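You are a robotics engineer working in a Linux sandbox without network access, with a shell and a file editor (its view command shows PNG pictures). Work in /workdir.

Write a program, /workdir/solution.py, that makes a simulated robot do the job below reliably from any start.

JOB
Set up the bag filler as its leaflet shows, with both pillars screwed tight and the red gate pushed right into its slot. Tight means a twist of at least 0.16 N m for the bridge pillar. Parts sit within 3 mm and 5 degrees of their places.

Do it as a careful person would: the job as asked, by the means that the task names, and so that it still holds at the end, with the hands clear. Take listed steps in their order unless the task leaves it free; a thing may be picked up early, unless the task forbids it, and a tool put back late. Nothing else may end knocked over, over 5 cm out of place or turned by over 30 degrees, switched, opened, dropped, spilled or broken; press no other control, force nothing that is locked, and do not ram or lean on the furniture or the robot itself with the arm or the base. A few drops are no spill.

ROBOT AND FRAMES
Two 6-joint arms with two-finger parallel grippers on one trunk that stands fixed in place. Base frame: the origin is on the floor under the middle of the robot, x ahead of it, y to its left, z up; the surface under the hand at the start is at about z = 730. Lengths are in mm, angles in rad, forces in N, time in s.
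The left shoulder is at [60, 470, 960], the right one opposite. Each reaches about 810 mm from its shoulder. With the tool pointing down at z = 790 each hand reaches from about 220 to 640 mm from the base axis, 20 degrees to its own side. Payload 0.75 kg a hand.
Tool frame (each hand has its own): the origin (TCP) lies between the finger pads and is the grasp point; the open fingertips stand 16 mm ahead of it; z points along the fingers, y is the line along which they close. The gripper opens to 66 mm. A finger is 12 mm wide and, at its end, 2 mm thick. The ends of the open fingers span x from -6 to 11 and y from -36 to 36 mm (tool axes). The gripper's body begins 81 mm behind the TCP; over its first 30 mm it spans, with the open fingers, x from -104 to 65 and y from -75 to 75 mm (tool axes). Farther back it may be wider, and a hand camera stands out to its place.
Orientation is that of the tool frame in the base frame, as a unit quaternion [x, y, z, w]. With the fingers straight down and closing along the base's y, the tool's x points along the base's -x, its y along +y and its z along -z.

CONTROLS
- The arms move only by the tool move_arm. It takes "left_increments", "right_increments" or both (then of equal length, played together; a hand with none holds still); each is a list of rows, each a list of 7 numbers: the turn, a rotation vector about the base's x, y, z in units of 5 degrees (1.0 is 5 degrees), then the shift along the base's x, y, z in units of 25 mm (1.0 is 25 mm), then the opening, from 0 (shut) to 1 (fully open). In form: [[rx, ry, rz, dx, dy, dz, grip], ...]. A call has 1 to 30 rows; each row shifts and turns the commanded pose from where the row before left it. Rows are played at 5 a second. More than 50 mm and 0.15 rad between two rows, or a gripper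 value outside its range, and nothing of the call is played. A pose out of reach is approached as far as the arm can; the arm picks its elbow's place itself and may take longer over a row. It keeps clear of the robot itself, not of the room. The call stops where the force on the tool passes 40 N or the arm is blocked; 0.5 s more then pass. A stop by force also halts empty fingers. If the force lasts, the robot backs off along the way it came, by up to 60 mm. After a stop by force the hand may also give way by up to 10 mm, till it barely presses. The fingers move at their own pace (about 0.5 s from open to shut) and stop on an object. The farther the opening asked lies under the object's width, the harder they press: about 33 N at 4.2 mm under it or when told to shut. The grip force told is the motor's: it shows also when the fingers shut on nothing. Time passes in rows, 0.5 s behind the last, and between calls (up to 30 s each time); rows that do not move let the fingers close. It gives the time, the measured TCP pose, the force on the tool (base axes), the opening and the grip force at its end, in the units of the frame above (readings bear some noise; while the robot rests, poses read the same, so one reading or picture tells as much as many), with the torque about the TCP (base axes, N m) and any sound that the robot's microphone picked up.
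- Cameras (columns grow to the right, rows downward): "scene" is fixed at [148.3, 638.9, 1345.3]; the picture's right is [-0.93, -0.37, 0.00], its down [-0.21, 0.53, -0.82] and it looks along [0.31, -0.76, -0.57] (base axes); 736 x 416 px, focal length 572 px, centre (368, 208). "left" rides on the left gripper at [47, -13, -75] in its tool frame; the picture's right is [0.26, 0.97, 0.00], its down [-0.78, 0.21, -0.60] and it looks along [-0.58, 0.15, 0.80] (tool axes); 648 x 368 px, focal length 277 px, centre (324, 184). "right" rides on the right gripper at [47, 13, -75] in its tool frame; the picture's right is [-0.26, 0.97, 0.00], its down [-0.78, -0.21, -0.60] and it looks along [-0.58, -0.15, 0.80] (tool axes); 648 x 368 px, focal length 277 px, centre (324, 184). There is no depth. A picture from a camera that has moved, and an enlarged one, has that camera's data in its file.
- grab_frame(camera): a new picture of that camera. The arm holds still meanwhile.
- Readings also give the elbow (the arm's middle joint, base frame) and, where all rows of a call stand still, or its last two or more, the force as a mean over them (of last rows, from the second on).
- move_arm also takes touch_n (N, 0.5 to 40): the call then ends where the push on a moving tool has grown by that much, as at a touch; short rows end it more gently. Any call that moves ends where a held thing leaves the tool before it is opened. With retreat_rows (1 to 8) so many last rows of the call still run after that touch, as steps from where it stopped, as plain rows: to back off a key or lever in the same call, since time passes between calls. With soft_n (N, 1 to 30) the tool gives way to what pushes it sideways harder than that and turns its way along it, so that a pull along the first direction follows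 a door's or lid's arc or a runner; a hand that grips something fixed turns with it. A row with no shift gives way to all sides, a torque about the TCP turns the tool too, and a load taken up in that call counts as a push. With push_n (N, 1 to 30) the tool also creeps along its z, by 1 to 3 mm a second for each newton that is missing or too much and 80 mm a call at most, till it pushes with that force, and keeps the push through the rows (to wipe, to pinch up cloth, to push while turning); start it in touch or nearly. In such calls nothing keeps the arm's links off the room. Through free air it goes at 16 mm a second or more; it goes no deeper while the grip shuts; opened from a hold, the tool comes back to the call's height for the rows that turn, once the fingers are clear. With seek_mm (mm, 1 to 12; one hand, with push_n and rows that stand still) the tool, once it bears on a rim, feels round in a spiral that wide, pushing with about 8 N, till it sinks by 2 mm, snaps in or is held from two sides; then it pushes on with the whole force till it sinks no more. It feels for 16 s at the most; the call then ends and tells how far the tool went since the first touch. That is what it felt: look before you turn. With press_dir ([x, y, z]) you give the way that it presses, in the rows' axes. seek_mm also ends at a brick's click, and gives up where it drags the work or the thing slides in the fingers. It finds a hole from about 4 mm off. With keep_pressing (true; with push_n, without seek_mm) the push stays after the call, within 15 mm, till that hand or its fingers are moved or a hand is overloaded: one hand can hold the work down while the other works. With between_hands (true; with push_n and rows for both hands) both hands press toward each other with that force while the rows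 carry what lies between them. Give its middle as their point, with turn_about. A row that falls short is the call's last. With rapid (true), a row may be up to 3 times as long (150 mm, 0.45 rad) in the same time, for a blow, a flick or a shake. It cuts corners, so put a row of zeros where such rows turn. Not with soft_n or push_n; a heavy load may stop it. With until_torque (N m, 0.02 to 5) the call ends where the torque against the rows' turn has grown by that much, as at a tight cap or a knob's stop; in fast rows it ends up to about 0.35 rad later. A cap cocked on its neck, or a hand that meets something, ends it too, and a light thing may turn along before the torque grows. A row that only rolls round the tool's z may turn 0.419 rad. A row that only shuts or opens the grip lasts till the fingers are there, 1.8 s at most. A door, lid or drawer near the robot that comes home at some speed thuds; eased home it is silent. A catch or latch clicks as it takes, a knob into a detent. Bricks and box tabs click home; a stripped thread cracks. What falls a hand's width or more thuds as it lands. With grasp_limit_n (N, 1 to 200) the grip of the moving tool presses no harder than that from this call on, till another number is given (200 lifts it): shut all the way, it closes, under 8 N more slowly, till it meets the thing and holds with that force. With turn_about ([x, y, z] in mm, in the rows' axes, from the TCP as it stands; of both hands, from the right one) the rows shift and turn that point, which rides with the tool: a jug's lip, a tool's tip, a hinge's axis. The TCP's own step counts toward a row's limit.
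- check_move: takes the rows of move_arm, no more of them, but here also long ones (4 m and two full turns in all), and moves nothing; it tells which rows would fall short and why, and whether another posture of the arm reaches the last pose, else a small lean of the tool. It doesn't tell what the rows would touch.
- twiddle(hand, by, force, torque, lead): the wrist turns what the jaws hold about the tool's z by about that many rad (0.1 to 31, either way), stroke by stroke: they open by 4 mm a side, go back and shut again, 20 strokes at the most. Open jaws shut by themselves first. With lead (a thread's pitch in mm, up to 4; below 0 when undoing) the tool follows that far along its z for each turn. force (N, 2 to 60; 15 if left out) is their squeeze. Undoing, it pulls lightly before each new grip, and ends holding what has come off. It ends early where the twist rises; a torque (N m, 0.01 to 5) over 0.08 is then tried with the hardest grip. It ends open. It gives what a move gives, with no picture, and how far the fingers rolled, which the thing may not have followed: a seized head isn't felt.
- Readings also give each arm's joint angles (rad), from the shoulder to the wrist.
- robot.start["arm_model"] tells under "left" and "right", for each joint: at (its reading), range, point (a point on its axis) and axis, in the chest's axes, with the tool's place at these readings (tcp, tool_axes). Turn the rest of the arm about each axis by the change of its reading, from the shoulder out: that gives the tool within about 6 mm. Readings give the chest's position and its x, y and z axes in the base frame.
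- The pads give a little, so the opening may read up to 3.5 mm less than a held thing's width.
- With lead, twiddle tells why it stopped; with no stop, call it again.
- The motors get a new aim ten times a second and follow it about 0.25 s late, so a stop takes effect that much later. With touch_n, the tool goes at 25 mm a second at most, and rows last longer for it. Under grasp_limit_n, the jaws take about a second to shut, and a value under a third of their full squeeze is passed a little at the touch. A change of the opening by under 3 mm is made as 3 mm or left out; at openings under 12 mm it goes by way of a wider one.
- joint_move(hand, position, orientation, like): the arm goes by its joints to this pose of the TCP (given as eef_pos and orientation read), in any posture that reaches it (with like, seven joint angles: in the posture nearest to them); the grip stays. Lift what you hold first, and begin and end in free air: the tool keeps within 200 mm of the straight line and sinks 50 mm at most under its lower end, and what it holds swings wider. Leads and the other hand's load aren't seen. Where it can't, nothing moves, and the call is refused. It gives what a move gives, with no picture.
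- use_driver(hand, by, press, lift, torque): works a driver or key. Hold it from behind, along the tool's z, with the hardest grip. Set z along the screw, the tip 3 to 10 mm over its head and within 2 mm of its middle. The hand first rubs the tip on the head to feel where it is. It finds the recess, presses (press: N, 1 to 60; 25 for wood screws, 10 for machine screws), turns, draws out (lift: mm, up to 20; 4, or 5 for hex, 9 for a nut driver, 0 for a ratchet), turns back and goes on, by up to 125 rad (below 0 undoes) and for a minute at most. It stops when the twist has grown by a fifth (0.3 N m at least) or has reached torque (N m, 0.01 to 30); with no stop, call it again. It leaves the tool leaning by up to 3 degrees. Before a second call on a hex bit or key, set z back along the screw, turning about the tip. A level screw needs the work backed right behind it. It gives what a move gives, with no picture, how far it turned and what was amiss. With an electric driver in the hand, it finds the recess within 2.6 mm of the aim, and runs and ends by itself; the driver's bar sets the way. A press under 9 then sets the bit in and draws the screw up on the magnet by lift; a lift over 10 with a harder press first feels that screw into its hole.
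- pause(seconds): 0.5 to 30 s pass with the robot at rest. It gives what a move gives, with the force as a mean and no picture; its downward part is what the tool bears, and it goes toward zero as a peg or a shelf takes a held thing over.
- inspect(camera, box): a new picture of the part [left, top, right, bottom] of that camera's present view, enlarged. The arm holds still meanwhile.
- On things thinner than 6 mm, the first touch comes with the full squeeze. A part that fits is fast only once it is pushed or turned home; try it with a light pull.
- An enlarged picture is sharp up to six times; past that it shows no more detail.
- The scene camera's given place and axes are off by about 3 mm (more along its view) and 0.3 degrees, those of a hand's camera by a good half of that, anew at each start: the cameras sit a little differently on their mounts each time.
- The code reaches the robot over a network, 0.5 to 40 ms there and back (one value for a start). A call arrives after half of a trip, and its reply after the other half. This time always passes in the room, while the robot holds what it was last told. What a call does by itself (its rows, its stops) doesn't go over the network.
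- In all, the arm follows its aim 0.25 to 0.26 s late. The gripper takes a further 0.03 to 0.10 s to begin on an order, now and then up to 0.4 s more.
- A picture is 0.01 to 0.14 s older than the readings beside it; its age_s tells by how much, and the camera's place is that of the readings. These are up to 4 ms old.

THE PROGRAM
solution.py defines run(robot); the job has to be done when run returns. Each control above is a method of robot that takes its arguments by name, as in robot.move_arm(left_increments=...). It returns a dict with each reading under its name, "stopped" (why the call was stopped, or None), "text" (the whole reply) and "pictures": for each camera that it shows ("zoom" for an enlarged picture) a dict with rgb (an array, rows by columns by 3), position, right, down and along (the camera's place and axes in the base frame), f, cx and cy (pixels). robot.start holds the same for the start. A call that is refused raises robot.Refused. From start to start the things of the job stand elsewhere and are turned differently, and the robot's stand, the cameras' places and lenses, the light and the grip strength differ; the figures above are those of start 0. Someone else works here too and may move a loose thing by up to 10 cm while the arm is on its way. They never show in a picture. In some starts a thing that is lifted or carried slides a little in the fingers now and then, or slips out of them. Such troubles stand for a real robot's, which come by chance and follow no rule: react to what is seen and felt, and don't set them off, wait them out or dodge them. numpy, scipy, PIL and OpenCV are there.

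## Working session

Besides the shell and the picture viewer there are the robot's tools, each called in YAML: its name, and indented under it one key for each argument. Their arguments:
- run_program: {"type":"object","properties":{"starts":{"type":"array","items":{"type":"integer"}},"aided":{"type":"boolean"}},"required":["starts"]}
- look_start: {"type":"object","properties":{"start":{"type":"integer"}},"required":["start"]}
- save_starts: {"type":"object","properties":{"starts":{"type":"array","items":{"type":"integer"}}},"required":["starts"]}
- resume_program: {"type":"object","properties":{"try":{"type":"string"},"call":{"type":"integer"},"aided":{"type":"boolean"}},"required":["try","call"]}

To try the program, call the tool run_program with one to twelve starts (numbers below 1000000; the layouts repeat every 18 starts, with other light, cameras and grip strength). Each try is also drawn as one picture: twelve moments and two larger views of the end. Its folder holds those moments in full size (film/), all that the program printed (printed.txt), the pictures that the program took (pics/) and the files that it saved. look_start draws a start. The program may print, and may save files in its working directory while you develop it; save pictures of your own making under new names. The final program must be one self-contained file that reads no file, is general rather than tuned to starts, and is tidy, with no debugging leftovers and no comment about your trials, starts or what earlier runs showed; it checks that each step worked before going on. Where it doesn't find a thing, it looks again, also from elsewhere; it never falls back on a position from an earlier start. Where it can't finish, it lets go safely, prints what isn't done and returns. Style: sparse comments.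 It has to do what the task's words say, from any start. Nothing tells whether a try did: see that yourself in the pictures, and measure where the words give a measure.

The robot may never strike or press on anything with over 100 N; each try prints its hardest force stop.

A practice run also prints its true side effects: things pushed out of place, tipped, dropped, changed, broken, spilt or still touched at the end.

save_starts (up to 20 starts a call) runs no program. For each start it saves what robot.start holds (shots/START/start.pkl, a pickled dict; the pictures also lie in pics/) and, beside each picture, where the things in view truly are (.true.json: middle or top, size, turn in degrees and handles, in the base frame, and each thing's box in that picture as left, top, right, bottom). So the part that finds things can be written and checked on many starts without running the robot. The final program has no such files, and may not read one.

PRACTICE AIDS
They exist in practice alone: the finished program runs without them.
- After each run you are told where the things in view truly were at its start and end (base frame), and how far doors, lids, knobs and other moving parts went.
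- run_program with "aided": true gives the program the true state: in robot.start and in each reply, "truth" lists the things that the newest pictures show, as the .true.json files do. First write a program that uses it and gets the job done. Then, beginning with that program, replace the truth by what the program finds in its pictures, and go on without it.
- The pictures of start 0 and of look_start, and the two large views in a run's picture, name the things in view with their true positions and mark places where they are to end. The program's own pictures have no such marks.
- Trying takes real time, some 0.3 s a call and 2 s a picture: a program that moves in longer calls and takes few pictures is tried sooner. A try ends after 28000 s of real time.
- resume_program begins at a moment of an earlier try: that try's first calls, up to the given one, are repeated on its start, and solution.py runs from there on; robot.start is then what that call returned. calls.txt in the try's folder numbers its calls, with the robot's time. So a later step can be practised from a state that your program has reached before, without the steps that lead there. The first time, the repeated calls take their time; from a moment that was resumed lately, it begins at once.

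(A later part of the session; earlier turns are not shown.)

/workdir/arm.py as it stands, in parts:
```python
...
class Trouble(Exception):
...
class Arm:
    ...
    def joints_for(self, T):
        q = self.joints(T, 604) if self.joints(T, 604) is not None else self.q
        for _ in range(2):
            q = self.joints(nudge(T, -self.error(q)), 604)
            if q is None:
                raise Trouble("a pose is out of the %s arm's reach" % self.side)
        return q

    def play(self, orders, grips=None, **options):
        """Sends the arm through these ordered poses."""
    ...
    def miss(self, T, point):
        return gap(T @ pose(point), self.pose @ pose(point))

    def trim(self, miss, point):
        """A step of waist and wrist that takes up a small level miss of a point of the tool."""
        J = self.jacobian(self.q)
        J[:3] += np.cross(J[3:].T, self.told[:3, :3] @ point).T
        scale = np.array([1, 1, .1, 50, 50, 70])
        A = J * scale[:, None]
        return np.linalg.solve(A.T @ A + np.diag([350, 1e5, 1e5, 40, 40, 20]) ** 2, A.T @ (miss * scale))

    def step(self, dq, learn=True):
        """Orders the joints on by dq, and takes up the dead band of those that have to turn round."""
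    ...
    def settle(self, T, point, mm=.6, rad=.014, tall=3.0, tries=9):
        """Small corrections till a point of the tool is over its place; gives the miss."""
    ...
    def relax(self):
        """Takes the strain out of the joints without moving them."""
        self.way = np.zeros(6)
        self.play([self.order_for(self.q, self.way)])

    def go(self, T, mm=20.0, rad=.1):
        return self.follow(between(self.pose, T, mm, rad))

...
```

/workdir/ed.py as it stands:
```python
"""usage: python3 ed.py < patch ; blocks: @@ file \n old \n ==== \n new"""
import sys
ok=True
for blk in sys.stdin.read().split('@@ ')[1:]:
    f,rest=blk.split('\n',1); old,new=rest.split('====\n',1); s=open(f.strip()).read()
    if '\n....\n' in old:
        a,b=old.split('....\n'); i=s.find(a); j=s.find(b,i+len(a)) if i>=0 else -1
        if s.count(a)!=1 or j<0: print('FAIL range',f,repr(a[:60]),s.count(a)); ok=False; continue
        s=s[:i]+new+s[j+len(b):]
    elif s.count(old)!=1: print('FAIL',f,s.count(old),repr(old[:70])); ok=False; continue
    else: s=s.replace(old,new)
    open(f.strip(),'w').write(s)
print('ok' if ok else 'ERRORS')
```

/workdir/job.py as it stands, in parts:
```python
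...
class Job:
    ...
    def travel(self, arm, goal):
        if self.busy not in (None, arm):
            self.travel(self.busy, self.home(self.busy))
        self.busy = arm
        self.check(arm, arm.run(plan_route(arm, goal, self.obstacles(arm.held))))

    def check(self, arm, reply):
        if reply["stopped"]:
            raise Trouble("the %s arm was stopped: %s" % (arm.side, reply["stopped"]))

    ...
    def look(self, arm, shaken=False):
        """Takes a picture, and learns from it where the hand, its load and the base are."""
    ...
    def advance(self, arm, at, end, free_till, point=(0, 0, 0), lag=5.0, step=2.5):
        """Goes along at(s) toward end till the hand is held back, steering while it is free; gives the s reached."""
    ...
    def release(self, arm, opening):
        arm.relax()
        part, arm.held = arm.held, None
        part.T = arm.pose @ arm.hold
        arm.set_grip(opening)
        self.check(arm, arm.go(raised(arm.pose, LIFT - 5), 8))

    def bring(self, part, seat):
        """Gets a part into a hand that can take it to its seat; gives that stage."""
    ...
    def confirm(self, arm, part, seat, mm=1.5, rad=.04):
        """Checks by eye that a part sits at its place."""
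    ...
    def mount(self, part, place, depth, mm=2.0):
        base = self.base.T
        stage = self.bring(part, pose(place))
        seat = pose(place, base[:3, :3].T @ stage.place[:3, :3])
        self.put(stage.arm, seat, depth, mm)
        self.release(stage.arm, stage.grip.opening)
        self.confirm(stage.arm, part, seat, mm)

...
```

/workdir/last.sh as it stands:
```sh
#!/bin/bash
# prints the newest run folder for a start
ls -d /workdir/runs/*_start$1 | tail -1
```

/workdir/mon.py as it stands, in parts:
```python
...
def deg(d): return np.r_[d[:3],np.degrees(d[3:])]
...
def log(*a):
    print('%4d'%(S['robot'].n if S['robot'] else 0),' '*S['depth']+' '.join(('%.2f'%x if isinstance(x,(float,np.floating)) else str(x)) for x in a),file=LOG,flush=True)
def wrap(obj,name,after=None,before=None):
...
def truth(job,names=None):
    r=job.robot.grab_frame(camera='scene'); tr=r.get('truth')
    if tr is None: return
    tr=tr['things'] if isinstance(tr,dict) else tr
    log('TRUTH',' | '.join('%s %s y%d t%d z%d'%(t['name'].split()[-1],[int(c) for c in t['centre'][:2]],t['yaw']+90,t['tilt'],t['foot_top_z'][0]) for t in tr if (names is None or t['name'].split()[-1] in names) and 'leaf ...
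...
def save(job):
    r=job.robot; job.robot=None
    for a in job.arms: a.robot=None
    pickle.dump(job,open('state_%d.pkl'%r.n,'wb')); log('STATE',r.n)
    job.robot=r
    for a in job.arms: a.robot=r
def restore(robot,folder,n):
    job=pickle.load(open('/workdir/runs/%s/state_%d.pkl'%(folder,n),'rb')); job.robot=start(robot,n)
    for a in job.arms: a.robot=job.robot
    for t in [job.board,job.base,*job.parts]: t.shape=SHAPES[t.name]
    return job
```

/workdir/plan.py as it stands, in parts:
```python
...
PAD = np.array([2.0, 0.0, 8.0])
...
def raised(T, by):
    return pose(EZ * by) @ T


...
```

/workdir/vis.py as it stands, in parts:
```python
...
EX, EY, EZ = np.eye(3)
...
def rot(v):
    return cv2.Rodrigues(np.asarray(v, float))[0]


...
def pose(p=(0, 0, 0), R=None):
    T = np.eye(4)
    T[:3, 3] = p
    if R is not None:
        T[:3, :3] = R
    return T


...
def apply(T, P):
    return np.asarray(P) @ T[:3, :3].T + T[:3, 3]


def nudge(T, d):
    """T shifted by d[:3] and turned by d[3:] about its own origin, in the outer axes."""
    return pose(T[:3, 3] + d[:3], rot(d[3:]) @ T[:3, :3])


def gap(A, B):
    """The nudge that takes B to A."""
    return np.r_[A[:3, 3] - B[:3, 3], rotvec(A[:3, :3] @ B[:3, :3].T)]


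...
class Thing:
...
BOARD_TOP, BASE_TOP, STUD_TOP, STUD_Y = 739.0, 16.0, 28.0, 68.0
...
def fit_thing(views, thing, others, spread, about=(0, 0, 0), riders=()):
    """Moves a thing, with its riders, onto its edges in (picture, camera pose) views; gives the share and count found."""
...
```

```bash
cd /workdir && python3 ed.py <<'EOF'
@@ vis.py
    T = group[0].T @ pose(about)
    for thing in group:
        thing.T = nudge(T, d) @ inv(T) @ thing.T
====
    centre = apply(group[0].T, about)
    for thing in group:
        thing.T = nudge(pose(centre), d) @ pose(-centre) @ thing.T
@@ vis.py
def inv(T):
    return pose(-T[:3, :3].T @ T[:3, 3], T[:3, :3].T)
====
def inv(T):
    return np.linalg.inv(T)
@@ arm.py
        """A step of waist and wrist that takes up a small level miss of a point of the tool."""
====
        """A joint step that takes up a small miss of a point of the tool and leaves the sticky elbow alone."""
@@ arm.py
        scale = np.array([1, 1, .1, 50, 50, 70])
        A = J * scale[:, None]
        return np.linalg.solve(A.T @ A + np.diag([350, 1e5, 1e5, 40, 40, 20]) ** 2, A.T @ (miss * scale))
====
        scale = np.array([1, 1, 1, 50, 50, 70])
        A = J * scale[:, None]
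        return np.linalg.solve(A.T @ A + np.diag([350, 400, 1e5, 40, 40, 20]) ** 2, A.T @ (miss * scale))
@@ arm.py
            self.step(.8 * (self.joints_for(T) - self.q if rough else self.trim(miss, point)))
====
            self.step(.8 * (self.joints_for(T) - self.q if rough else self.trim(miss * [1, 1, 0, 1, 1, 1], point)))
@@ job.py
SEATS = dict(cup=((0, 0, BASE_TOP), 7), bridge=((0, 0, 82), 17), gate=((-18, 0, 102.7), 0),
             hopper=((0, 0, 108), 12), cover=((0, 0, 171), 7))
====
SEATS = dict(cup=((0, 0, BASE_TOP), 7), bridge=((0, 0, 82), 17), hopper=((0, 0, 108), 12), cover=((0, 0, 171), 7))
NOSE, MOUTH, SLOT_DEPTH = np.array([36.4, 0, 0]), np.array([-23.0, 0, 21]), 41.0
@@ job.py
            part = Thing(arm.held.name, arm.held.shape, arm.hold)
            share, count = fit_thing([(pic, arm.mount)], part, [], (2 * wide, .5, 2 * wide, .03, .04 * wide, .03), apply(inv(arm.hold), PAD))
====
            part = Thing(arm.held.name, arm.held.shape, arm.hold)
            others = [Thing(t.name, t.shape, inv(arm.pose) @ t.T) for t in self.mounted]
            share, count = fit_thing([(pic, arm.mount)], part, others, (2 * wide, .5, 2 * wide, .03, .04 * wide, .03), apply(inv(arm.hold), PAD))
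@@ job.py
    def rub(self, arm, radius):
....
        self.check(arm, arm.play([pose(radius * np.array([np.cos(a), np.sin(a), 0])) @ centre for a in turns] + [centre]))
====
    def rub(self, arm, goal, enough):
        """Leads the pressed part along a small spiral till it drops in."""
        point, last = apply(arm.hold, (0, 0, 0)), np.zeros(6)
        for k in range(1, 25):
            radius, angle = min(1 + k * .12, 24 - k), k * .8
            offset = np.array([np.cos(angle), np.sin(angle), 0, 0, 0, 0]) * radius
            self.check(arm, arm.step(arm.trim(offset - last, point), learn=False))
            last = offset
            if -arm.miss(goal, point)[2] < enough:
                return True
        return False
@@ job.py
            self.advance(arm, at, -9, depth + .5)
....
            arm.relax()
====
            reached = self.advance(arm, at, -9, depth + .5)
            if reached > enough and self.rub(arm, at(0), reached - 2):
                self.advance(arm, at, -9, np.inf)
            self.look(arm)
            if -arm.miss(at(0), apply(arm.hold, (0, 0, 0)))[2] < enough:
                return
            arm.relax()
@@ job.py
    def next_pillar(self):
====
    def slide_gate(self):
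        seat = self.mounted[self.bridge] @ pose(MOUTH - NOSE + EX * SLOT_DEPTH)
        stage = self.bring(self.gate, seat)
        arm = stage.arm

        def at(depth, side=0.0, lift=0.0, yaw=0.0, dip=0.0):
            nose = pose(MOUTH + [depth, side * arm.sign, lift], rot(-EZ * yaw * arm.sign) @ rot(EY * dip))
            return self.bridge.T @ nose @ pose(-NOSE) @ inv(arm.hold)

        self.travel(arm, at(-14, -1.5, 30, .09, .05))
        for offset in (0, 1, -1, 0):
            def above(lift):
                return at(-6, offset - 1.5, lift, .09, .05)

            self.look(arm)
            self.check(arm, arm.go(above(13), 5))
            self.look(arm)
            arm.settle(above(13), apply(arm.hold, NOSE), 1, .012, 5)
            self.advance(arm, above, -.5, 1, NOSE, step=2)
            self.look(arm)
            # One corner goes in first and is led against its wall, which brings the other one in line.
            path = [raised(arm.pose, 0)] + [at(depth, side + offset * yaw / .09, -.5, yaw, .03) for depth, side, yaw in (
                (-3.5, -1.5, .09), (-1.5, -1.5, .09), (.3, -1.5, .09), (1, -.4, .09), (2, .8, .09), (3.5, .6, .06), (5, .3, .03), (7, 0, 0))]
            for A, B in zip(path, path[1:]):
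                self.check(arm, arm.step(arm.joints_for(B) - arm.joints_for(A), learn=False))
            short = self.advance(arm, lambda s: at(SLOT_DEPTH - s), -12, 1, NOSE, lag=7)
            if short < SLOT_DEPTH - 12:
                break
            arm.relax()
            self.check(arm, arm.go(at(-12, 0, 1), 4))
        else:
            raise Trouble("the gate does not go into its slot")
        self.release(arm, stage.grip.opening)
        self.confirm(arm, self.gate, seat)

    def next_pillar(self):
@@ mon.py
wrap(Job,'rub',lambda st,r,job,arm,*c,**k: log('rub',c,deg(gap(arm.pose,st)),'F',arm.force),lambda job,arm,*a,**k:arm.pose)
====
wrap(Job,'rub',lambda st,r,job,arm,*c,**k: log('rub',r,deg(gap(arm.pose,st)),'F',arm.force),lambda job,arm,*a,**k:arm.pose)
EOF
cat > solution.py <<'EOF'
import sys; sys.path.insert(0,'/workdir')
from mon import *
def run(robot):
    job=restore(robot,'016_start3',629)
    try:
        job.slide_gate(); save(job)
        job.mount(job.hopper,*SEATS['hopper']); save(job)
        job.mount(job.cover,*SEATS['cover']); save(job)
    except: log(traceback.format_exc())
    truth(job)
EOF
```

```text
ok
```

resume_program:
  try: "016_start3"
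  call: 629
  aided: true

```text
start 3: the program ran to its end; ended at 943 s after 160 calls; force stops 0; side effects: none; picture: runs/029_start3/film.png
truly, at the start (base frame, mm): catch cup middle [370.0, 153.0, 758.0], turned -90.0 degrees; hopper bridge middle [320.0, 0.0, 760.0], turned -90.0 degrees; slide gate middle [356.0, 228.0, 763.0], turned -90.0 degrees; button hopper middle [490.0, -190.0, 782.0], turned -90.0 degrees; hopper cover middle [350.0, -190.0, 754.0], turned -90.0 degrees; bridge pillar middle [500.0, 215.0, 788.0], turned -90.0 degrees; bridge pillar middle [500.0, 155.0, 788.0], turned -90.0 degrees; filler board middle [400.0, 0.0, 744.0], turned -90.0 degrees; filler base middle [460.0, 0.0, 753.0], turned -90.0 degrees; bag filler leaflet middle [696.0, 85.0, 863.0], turned -85.0 degrees
truly, at the end (base frame, mm): catch cup middle [460.0, 1.0, 774.0], turned -111.0 degrees; hopper bridge middle [456.0, 0.0, 840.0], turned -90.0 degrees; slide gate middle [442.0, 0.0, 854.0], turned -90.0 degrees; button hopper middle [460.0, 0.0, 882.0], turned -55.0 degrees; hopper cover middle [460.0, -1.0, 925.0], turned -42.0 degrees; bridge pillar middle [461.0, 69.0, 805.0], turned -109.0 degrees; bridge pillar middle [460.0, -67.0, 805.0], turned -128.0 degrees; filler base middle [461.0, 1.0, 753.0], turned -90.0 degrees; filler board middle [401.0, 0.0, 744.0], turned -90.0 degrees; bag filler leaflet middle [696.0, 85.0, 863.0], turned -85.0 degrees
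```

```bash
cd /workdir && D=$(./last.sh 3); echo $D; cat $D/mon.txt | cut -c1-220
```

```text
/workdir/runs/029_start3
 629 PICK gate left t12 w24 az0>0 to [440.  -3. 842.] cost 1.1
 632   look 1 l [299.8 223.1 885.6] surp [-0.26  0.07  0.2  -0.06  0.   -0.  ] base [-0.01  0.04  0.01] cam 0.81/131 base 0.65/64
 632  watch gate [354.88 224.85 751.89] moved [ 0.25 -0.08  0.25  0.    0.   -0.09] gate 0.76/65
 633  grip 42 41.50 0.00 shift [-0.65 -0.21 -1.71  0.03 -0.57  0.  ]
 635   look 2 l [321.2 224.7 823.7] surp [-0.37  0.08 -0.04  0.01  0.05 -0.03] base [0. 0. 0.] cam 1.00/133 base 0.00/0
 635  watch gate [355.26 225.19 750.5 ] moved [ 0.37  0.33 -1.4   0.    0.    0.05] gate 0.84/96
 635  settle 0 [ 0.96  0.53 -3.91  0.09  0.15  0.35]
 637   look 3 l [322.2 225.3 774.2] surp [ 0.11  0.26  0.27 -0.    0.06 -0.  ] base [0. 0. 0.] cam 0.96/119 base 0.00/0
 637  watch gate [355.34 225.16 750.45] moved [ 0.08 -0.03 -0.05  0.    0.    0.03] gate 0.76/116
 637  settle 0 [-0.03 -0.14  0.45  0.08  0.14 -0.01]
 638  grip 0 22.90 33.40 shift [-0.1   0.19 -0.91 -0.   -0.05  0.02]
 640  look 4 l [322.7 224.6 810. ] surp [-0.27 -0.01  0.05 -0.02  0.03 -0.02] base [0. 0. 0.] gate 0.79/48 gate 0.79/48 cam 0.97/98 base 1.00/7 hold [-0.11  0.06 -0.18 -0.28  0.41  0.09]
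 642 look 5 l [351.5   3.3 896.1] surp [-0.18  0.08 -0.02 -0.02  0.01 -0.04] base [-0.03 -0.04  0.01] gate 0.79/48 gate 0.78/47 cam 0.66/241 base 0.84/112 hold [ 0.02  0.04 -0.05 -0.44  0.14 -0.09]
 644 look 6 l [360.1   1.4 881. ] surp [-0.16 -0.    0.01 -0.01  0.01  0.02] base [ 0.07 -0.02 -0.03] gate 0.79/48 gate 0.78/47 cam 0.90/209 base 0.86/147 hold [ 0.04  0.03 -0.01 -0.49 -0.11 -0.09]
 645 settle 1 [0.32 0.84 0.22 0.33 0.06 0.01]
 650 advance 5 to -0.50 reached -3.05 off [-1.06  0.95 -0.39 -0.33 -0.29  0.01] F [ 0.  -0.9  4.1]
 651 look 7 l [360.2   3.3 864.4] surp [-0.04 -0.08 -0.05  0.02  0.01 -0.02] base [-0.02  0.07  0.05] gate 0.78/47 gate 0.78/47 cam 0.83/205 base 0.81/141 hold [ 0.25  0.05 -0.69 -0.94 -2.44 -0.56]
 676 advance 17 to -12 reached 1.01 off [ 0.33 -1.28  0.23  0.79  0.83  0.33] F [-12.3  15.8  -1.1]
 676 RELEASE
 678  grip 42 41.90 0.00 shift [0.15 0.   0.13 0.01 0.1  0.01]
 680  look 8 l [405.2  -2.9 900.8] surp [-0.49 -0.14 -0.49  0.    0.01 -0.01] base [0.13 0.05 0.04] cam 0.84/376 base 0.76/242
 680 confirm gate [-0.6  -0.37  0.74 -0.11 -0.14  0.25] gate 0.79/62
 681 TRUTH gate [442, 0] y0 t0 z842 | base [461, 1] y0 t0 z739
 681 STATE 681
 681 PICK hopper right t18 w3 az36>71 to [459.  -3. 847.] cost 0.6
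 684   look 9 r [ 433.9 -181.1  920.6] surp [-0.4  -0.22 -0.13 -0.04 -0.03  0.1 ] base [ 0.14  0.04 -0.03] cam 0.84/178 base 0.79/129
 684  watch hopper [ 488.27 -193.03  747.39] moved [ 0.66 -0.05 -0.2  -0.    0.    0.  ] hopper 0.98/181
 685  grip 20 20.50 0.10 shift [ 0.94  1.1   0.5   0.37 -0.35 -0.03]
 687   look 10 r [ 462.7 -162.   863.5] surp [ 0.35 -0.24 -0.03 -0.02  0.   -0.01] base [ 0.01  0.01 -0.  ] cam 0.81/186 base 0.78/144
 687  watch hopper [ 488.73 -193.12  747.26] moved [ 0.46 -0.09 -0.13  0.    0.    0.  ] hopper 0.98/165
 688  settle 1 [-0.28 -0.15 -0.96 -0.14 -0.05 -0.03]
 690   look 11 r [ 465.2 -161.5  817.5] surp [-0.51  0.08 -0.1   0.04  0.03 -0.14] base [ 0.02 -0.1   0.  ] cam 0.86/149 base 0.77/78
 690  watch hopper [ 488.63 -193.25  747.1 ] moved [-0.1  -0.13 -0.15  0.    0.    0.  ] hopper 0.97/155
 694  settle 4 [ 0.05  0.78  0.8  -0.11  0.01  0.24]
 695  grip 0 1.90 32.90 shift [-1.35  1.23  0.98 -0.14  0.16  0.56]
 697  look 12 r [ 463.2 -159.8  851.2] surp [-0.13 -0.01 -0.36  0.01 -0.18 -0.02] base [ 0.05 -0.1   0.04] hopper 0.86/93 cam 0.82/268 base 0.81/230 hold [ 0.39  0.3   1.15  2.22 -0.25 -0.74]
 697 PUT
 699  look 13 r [420.1   8.8 952.8] surp [-0.04 -0.13  0.03  0.05 -0.01 -0.1 ] base [0.03 0.02 0.01] hopper 0.83/89 cam 0.71/206 base 0.85/131 hold [ 0.47  0.39  1.21  2.29 -0.09 -0.75]
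 700  settle 0 [-0.43  0.33  0.66  0.26  0.19  0.1 ]
 703  advance 3 to 19 reached 17.22 off [ 0.44  0.29 -0.17 -0.1  -0.22 -0.06] F [12.6 14.1  0.7]
 704  look 14 r [420.    9.  935.8] surp [-0.1  -0.09  0.08  0.01  0.01  0.  ] base [0.06 0.06 0.  ] hopper 0.81/87 cam 0.73/195 base 0.80/113 hold [ 0.46  0.48  1.12  2.28 -0.09 -0.75]
 708  advance 4 to -9 reached 12.43 off [ 0.73  0.08 -0.32  0.12 -0.49  0.01] F [ 8.2 11.6  1.1]
 732  rub False [ 4.32 -3.07  0.78 -0.43 -1.06 -0.76] F [-1.1 -1.2 -2.5]
 733  look 15 r [425.    6.  931.6] surp [ 0.07  0.13  0.09 -0.04 -0.02  0.01] base [-0.14 -0.18 -0.02] hopper 0.87/93 cam 0.84/198 base 0.83/126 hold [ 0.42  0.57  1.03  2.17 -0.23 -0.73]
 736  look 16 r [420.1   8.7 950.9] surp [-0.02  0.03  0.03 -0.    0.    0.  ] base [ 0.04 -0.12  0.02] hopper 0.85/91 cam 0.89/183 base 0.87/133 hold [ 0.43  0.63  0.94  2.14 -0.23 -0.71]
 737  settle 0 [ 0.18  1.03  2.41  0.32 -0.15 -0.2 ]
 739  advance 2 to 19 reached 18.19 off [ 0.72  0.47  0.03 -0.08  0.06 -0.03] F [ 0.  -0.3  1.6]
 740  look 17 r [420.6   9.  936.7] surp [-0.02 -0.03  0.06 -0.    0.01  0.01] base [ 0.01  0.02 -0.02] hopper 0.83/89 cam 0.75/195 base 0.78/110 hold [ 0.45  0.73  0.81  2.09 -0.18 -0.67]
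 750  advance 10 to -9 reached -1.63 off [ 0.25  0.25 -0.02 -0.12  0.   -0.02] F [4.8 6.2 9.3]
 751  look 18 r [420.2   8.8 916.7] surp [-0.04 -0.03  0.1   0.01  0.   -0.01] base [ 0.02 -0.02  0.03] hopper 0.94/100 cam 0.64/175 base 0.82/113 hold [ 0.5   0.94  0.56  3.03 -0.12 -0.92]
 751 RELEASE
 753  grip 20 19.80 0.10 shift [ 1.1  -0.52 -0.08 -0.22 -0.3   0.15]
 755  look 19 r [421.4   8.8 955.4] surp [ 0.06 -0.06  0.03  0.03 -0.01 -0.02] base [-0.04  0.05  0.01] cam 0.91/150 base 0.87/52
 755 confirm hopper [-0.08  0.23  0.32  0.01 -0.01  0.  ] hopper 0.98/161
 756 TRUTH hopper [461, 1] y35 t0 z847 | base [461, 1] y0 t0 z739
 756 STATE 756
 756 PICK cover right t24 w23 az0>47 to [459.  -3. 910.] cost 3.6
 758   look 20 r [ 302.5 -190.4  873.6] surp [-0.11 -0.   -0.2  -0.01  0.07  0.  ] base [-0.    0.04 -0.  ] cam 0.78/156 base 0.66/92
 758  watch cover [ 348.71 -193.04  738.97] moved [ 0.85 -0.26 -0.15  0.   -0.    0.  ] cover 0.80/107
 759  grip 44 43.70 0.10 shift [-0.19  0.61 -1.23 -0.04 -0.02  0.23]
 761   look 21 r [ 346.5 -192.6  815.6] surp [-0.08  0.03  0.05  0.04  0.06  0.02] base [0. 0. 0.] cam 0.87/114 base 0.68/23
 761  watch cover [ 348.71 -193.08  738.83] moved [-0.   -0.04 -0.13  0.   -0.    0.  ] cover 0.70/94
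 761  settle 0 [ 0.77 -0.53 -1.11 -0.48  0.17 -0.14]
 763   look 22 r [ 347.4 -191.5  770.8] surp [-0.26 -0.12  0.12 -0.03  0.08  0.04] base [0. 0. 0.] cam 0.98/105 base 0.00/0
 763  watch cover [ 348.55 -193.16  738.92] moved [-0.16 -0.08  0.09  0.   -0.    0.  ] cover 0.65/111
 766  settle 3 [ 0.52 -0.25  0.06 -0.04 -0.27  0.04]
 767  grip 0 22.00 33.20 shift [ 0.28 -0.19 -0.16 -0.16 -0.15  0.19]
 769  look 23 r [ 347.4 -193.7  805.4] surp [ 0.11 -0.12  0.04 -0.01 -0.01 -0.02] base [0. 0. 0.] cover 0.73/83 cover 0.74/84 cam 0.77/67 base 0.85/28 hold [-0.26  0.02 -0.08 -0.05 -0.51  0.02]
 769 PUT
 771  look 24 r [459.6  -6.8 973.3] surp [0. 0. 0. 0. 0. 0.] base [0. 0. 0.] cover 0.71/79 cover 0.72/81 cam 0.35/64 cam 0.35/65 base 0.36/8 hold [-0.18  0.06  0.09 -0.04 -0.11  0.01]
 773  settle 1 [-1.17  0.73  2.68  0.07  0.03  0.09]
 775  advance 2 to 14 reached 8.32 off [-0.02 -1.54  0.   -0.11  0.08 -0.02] F [12.5 13.4  1.3]
 776  look 25 r [458.2  -4.8 948.6] surp [ 0.52  0.85 -0.15 -0.08  0.04  0.  ] base [0. 0. 0.] cover 0.77/86 cover 0.77/86 cam 0.53/69 cam 0.58/73 base 0.48/12 hold [-0.16  0.05 -0.    0.03 -0.13 -0.02]
 782  advance 6 to -9 reached -0.35 off [-0.79 -0.13 -0.03  0.53 -0.54  0.16] F [6.3 7.6 7.1]
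 783  look 26 r [457.3  -4.1 940.3] surp [0.32 0.12 0.28 0.02 0.07 0.02] base [0. 0. 0.] cover 0.81/88 cam 0.68/73 base 0.71/10 hold [-0.14  0.05 -0.08  0.11  0.73 -0.05]
 783 RELEASE
 785  grip 44 44.00 0.00 shift [ 0.04 -0.65 -0.46 -0.03 -0.25  0.1 ]
 787  look 27 r [457.3  -5.1 979.4] surp [-0.04 -0.02 -0.03 -0.01  0.01  0.01] base [0. 0. 0.] cam 0.86/62 base 0.56/5
 787 confirm cover [-1.11 -0.79  0.12  0.04  0.06  0.  ] cover 0.67/94
 788 TRUTH cover [460, -1] y48 t0 z910 | base [461, 1] y0 t0 z739
 788 STATE 788
 789 TRUTH cup [460, 1] y-21 t0 z755 | bridge [456, 0] y0 t0 z821 | gate [442, 0] y0 t0 z842 | hopper [460, 0] y35 t0 z847 | cover [460, -1] y48 t0 z910 | pillar [461, 69] y-19 t0 z755 | pillar [460, -67] y-38 t0 z755 | 
```

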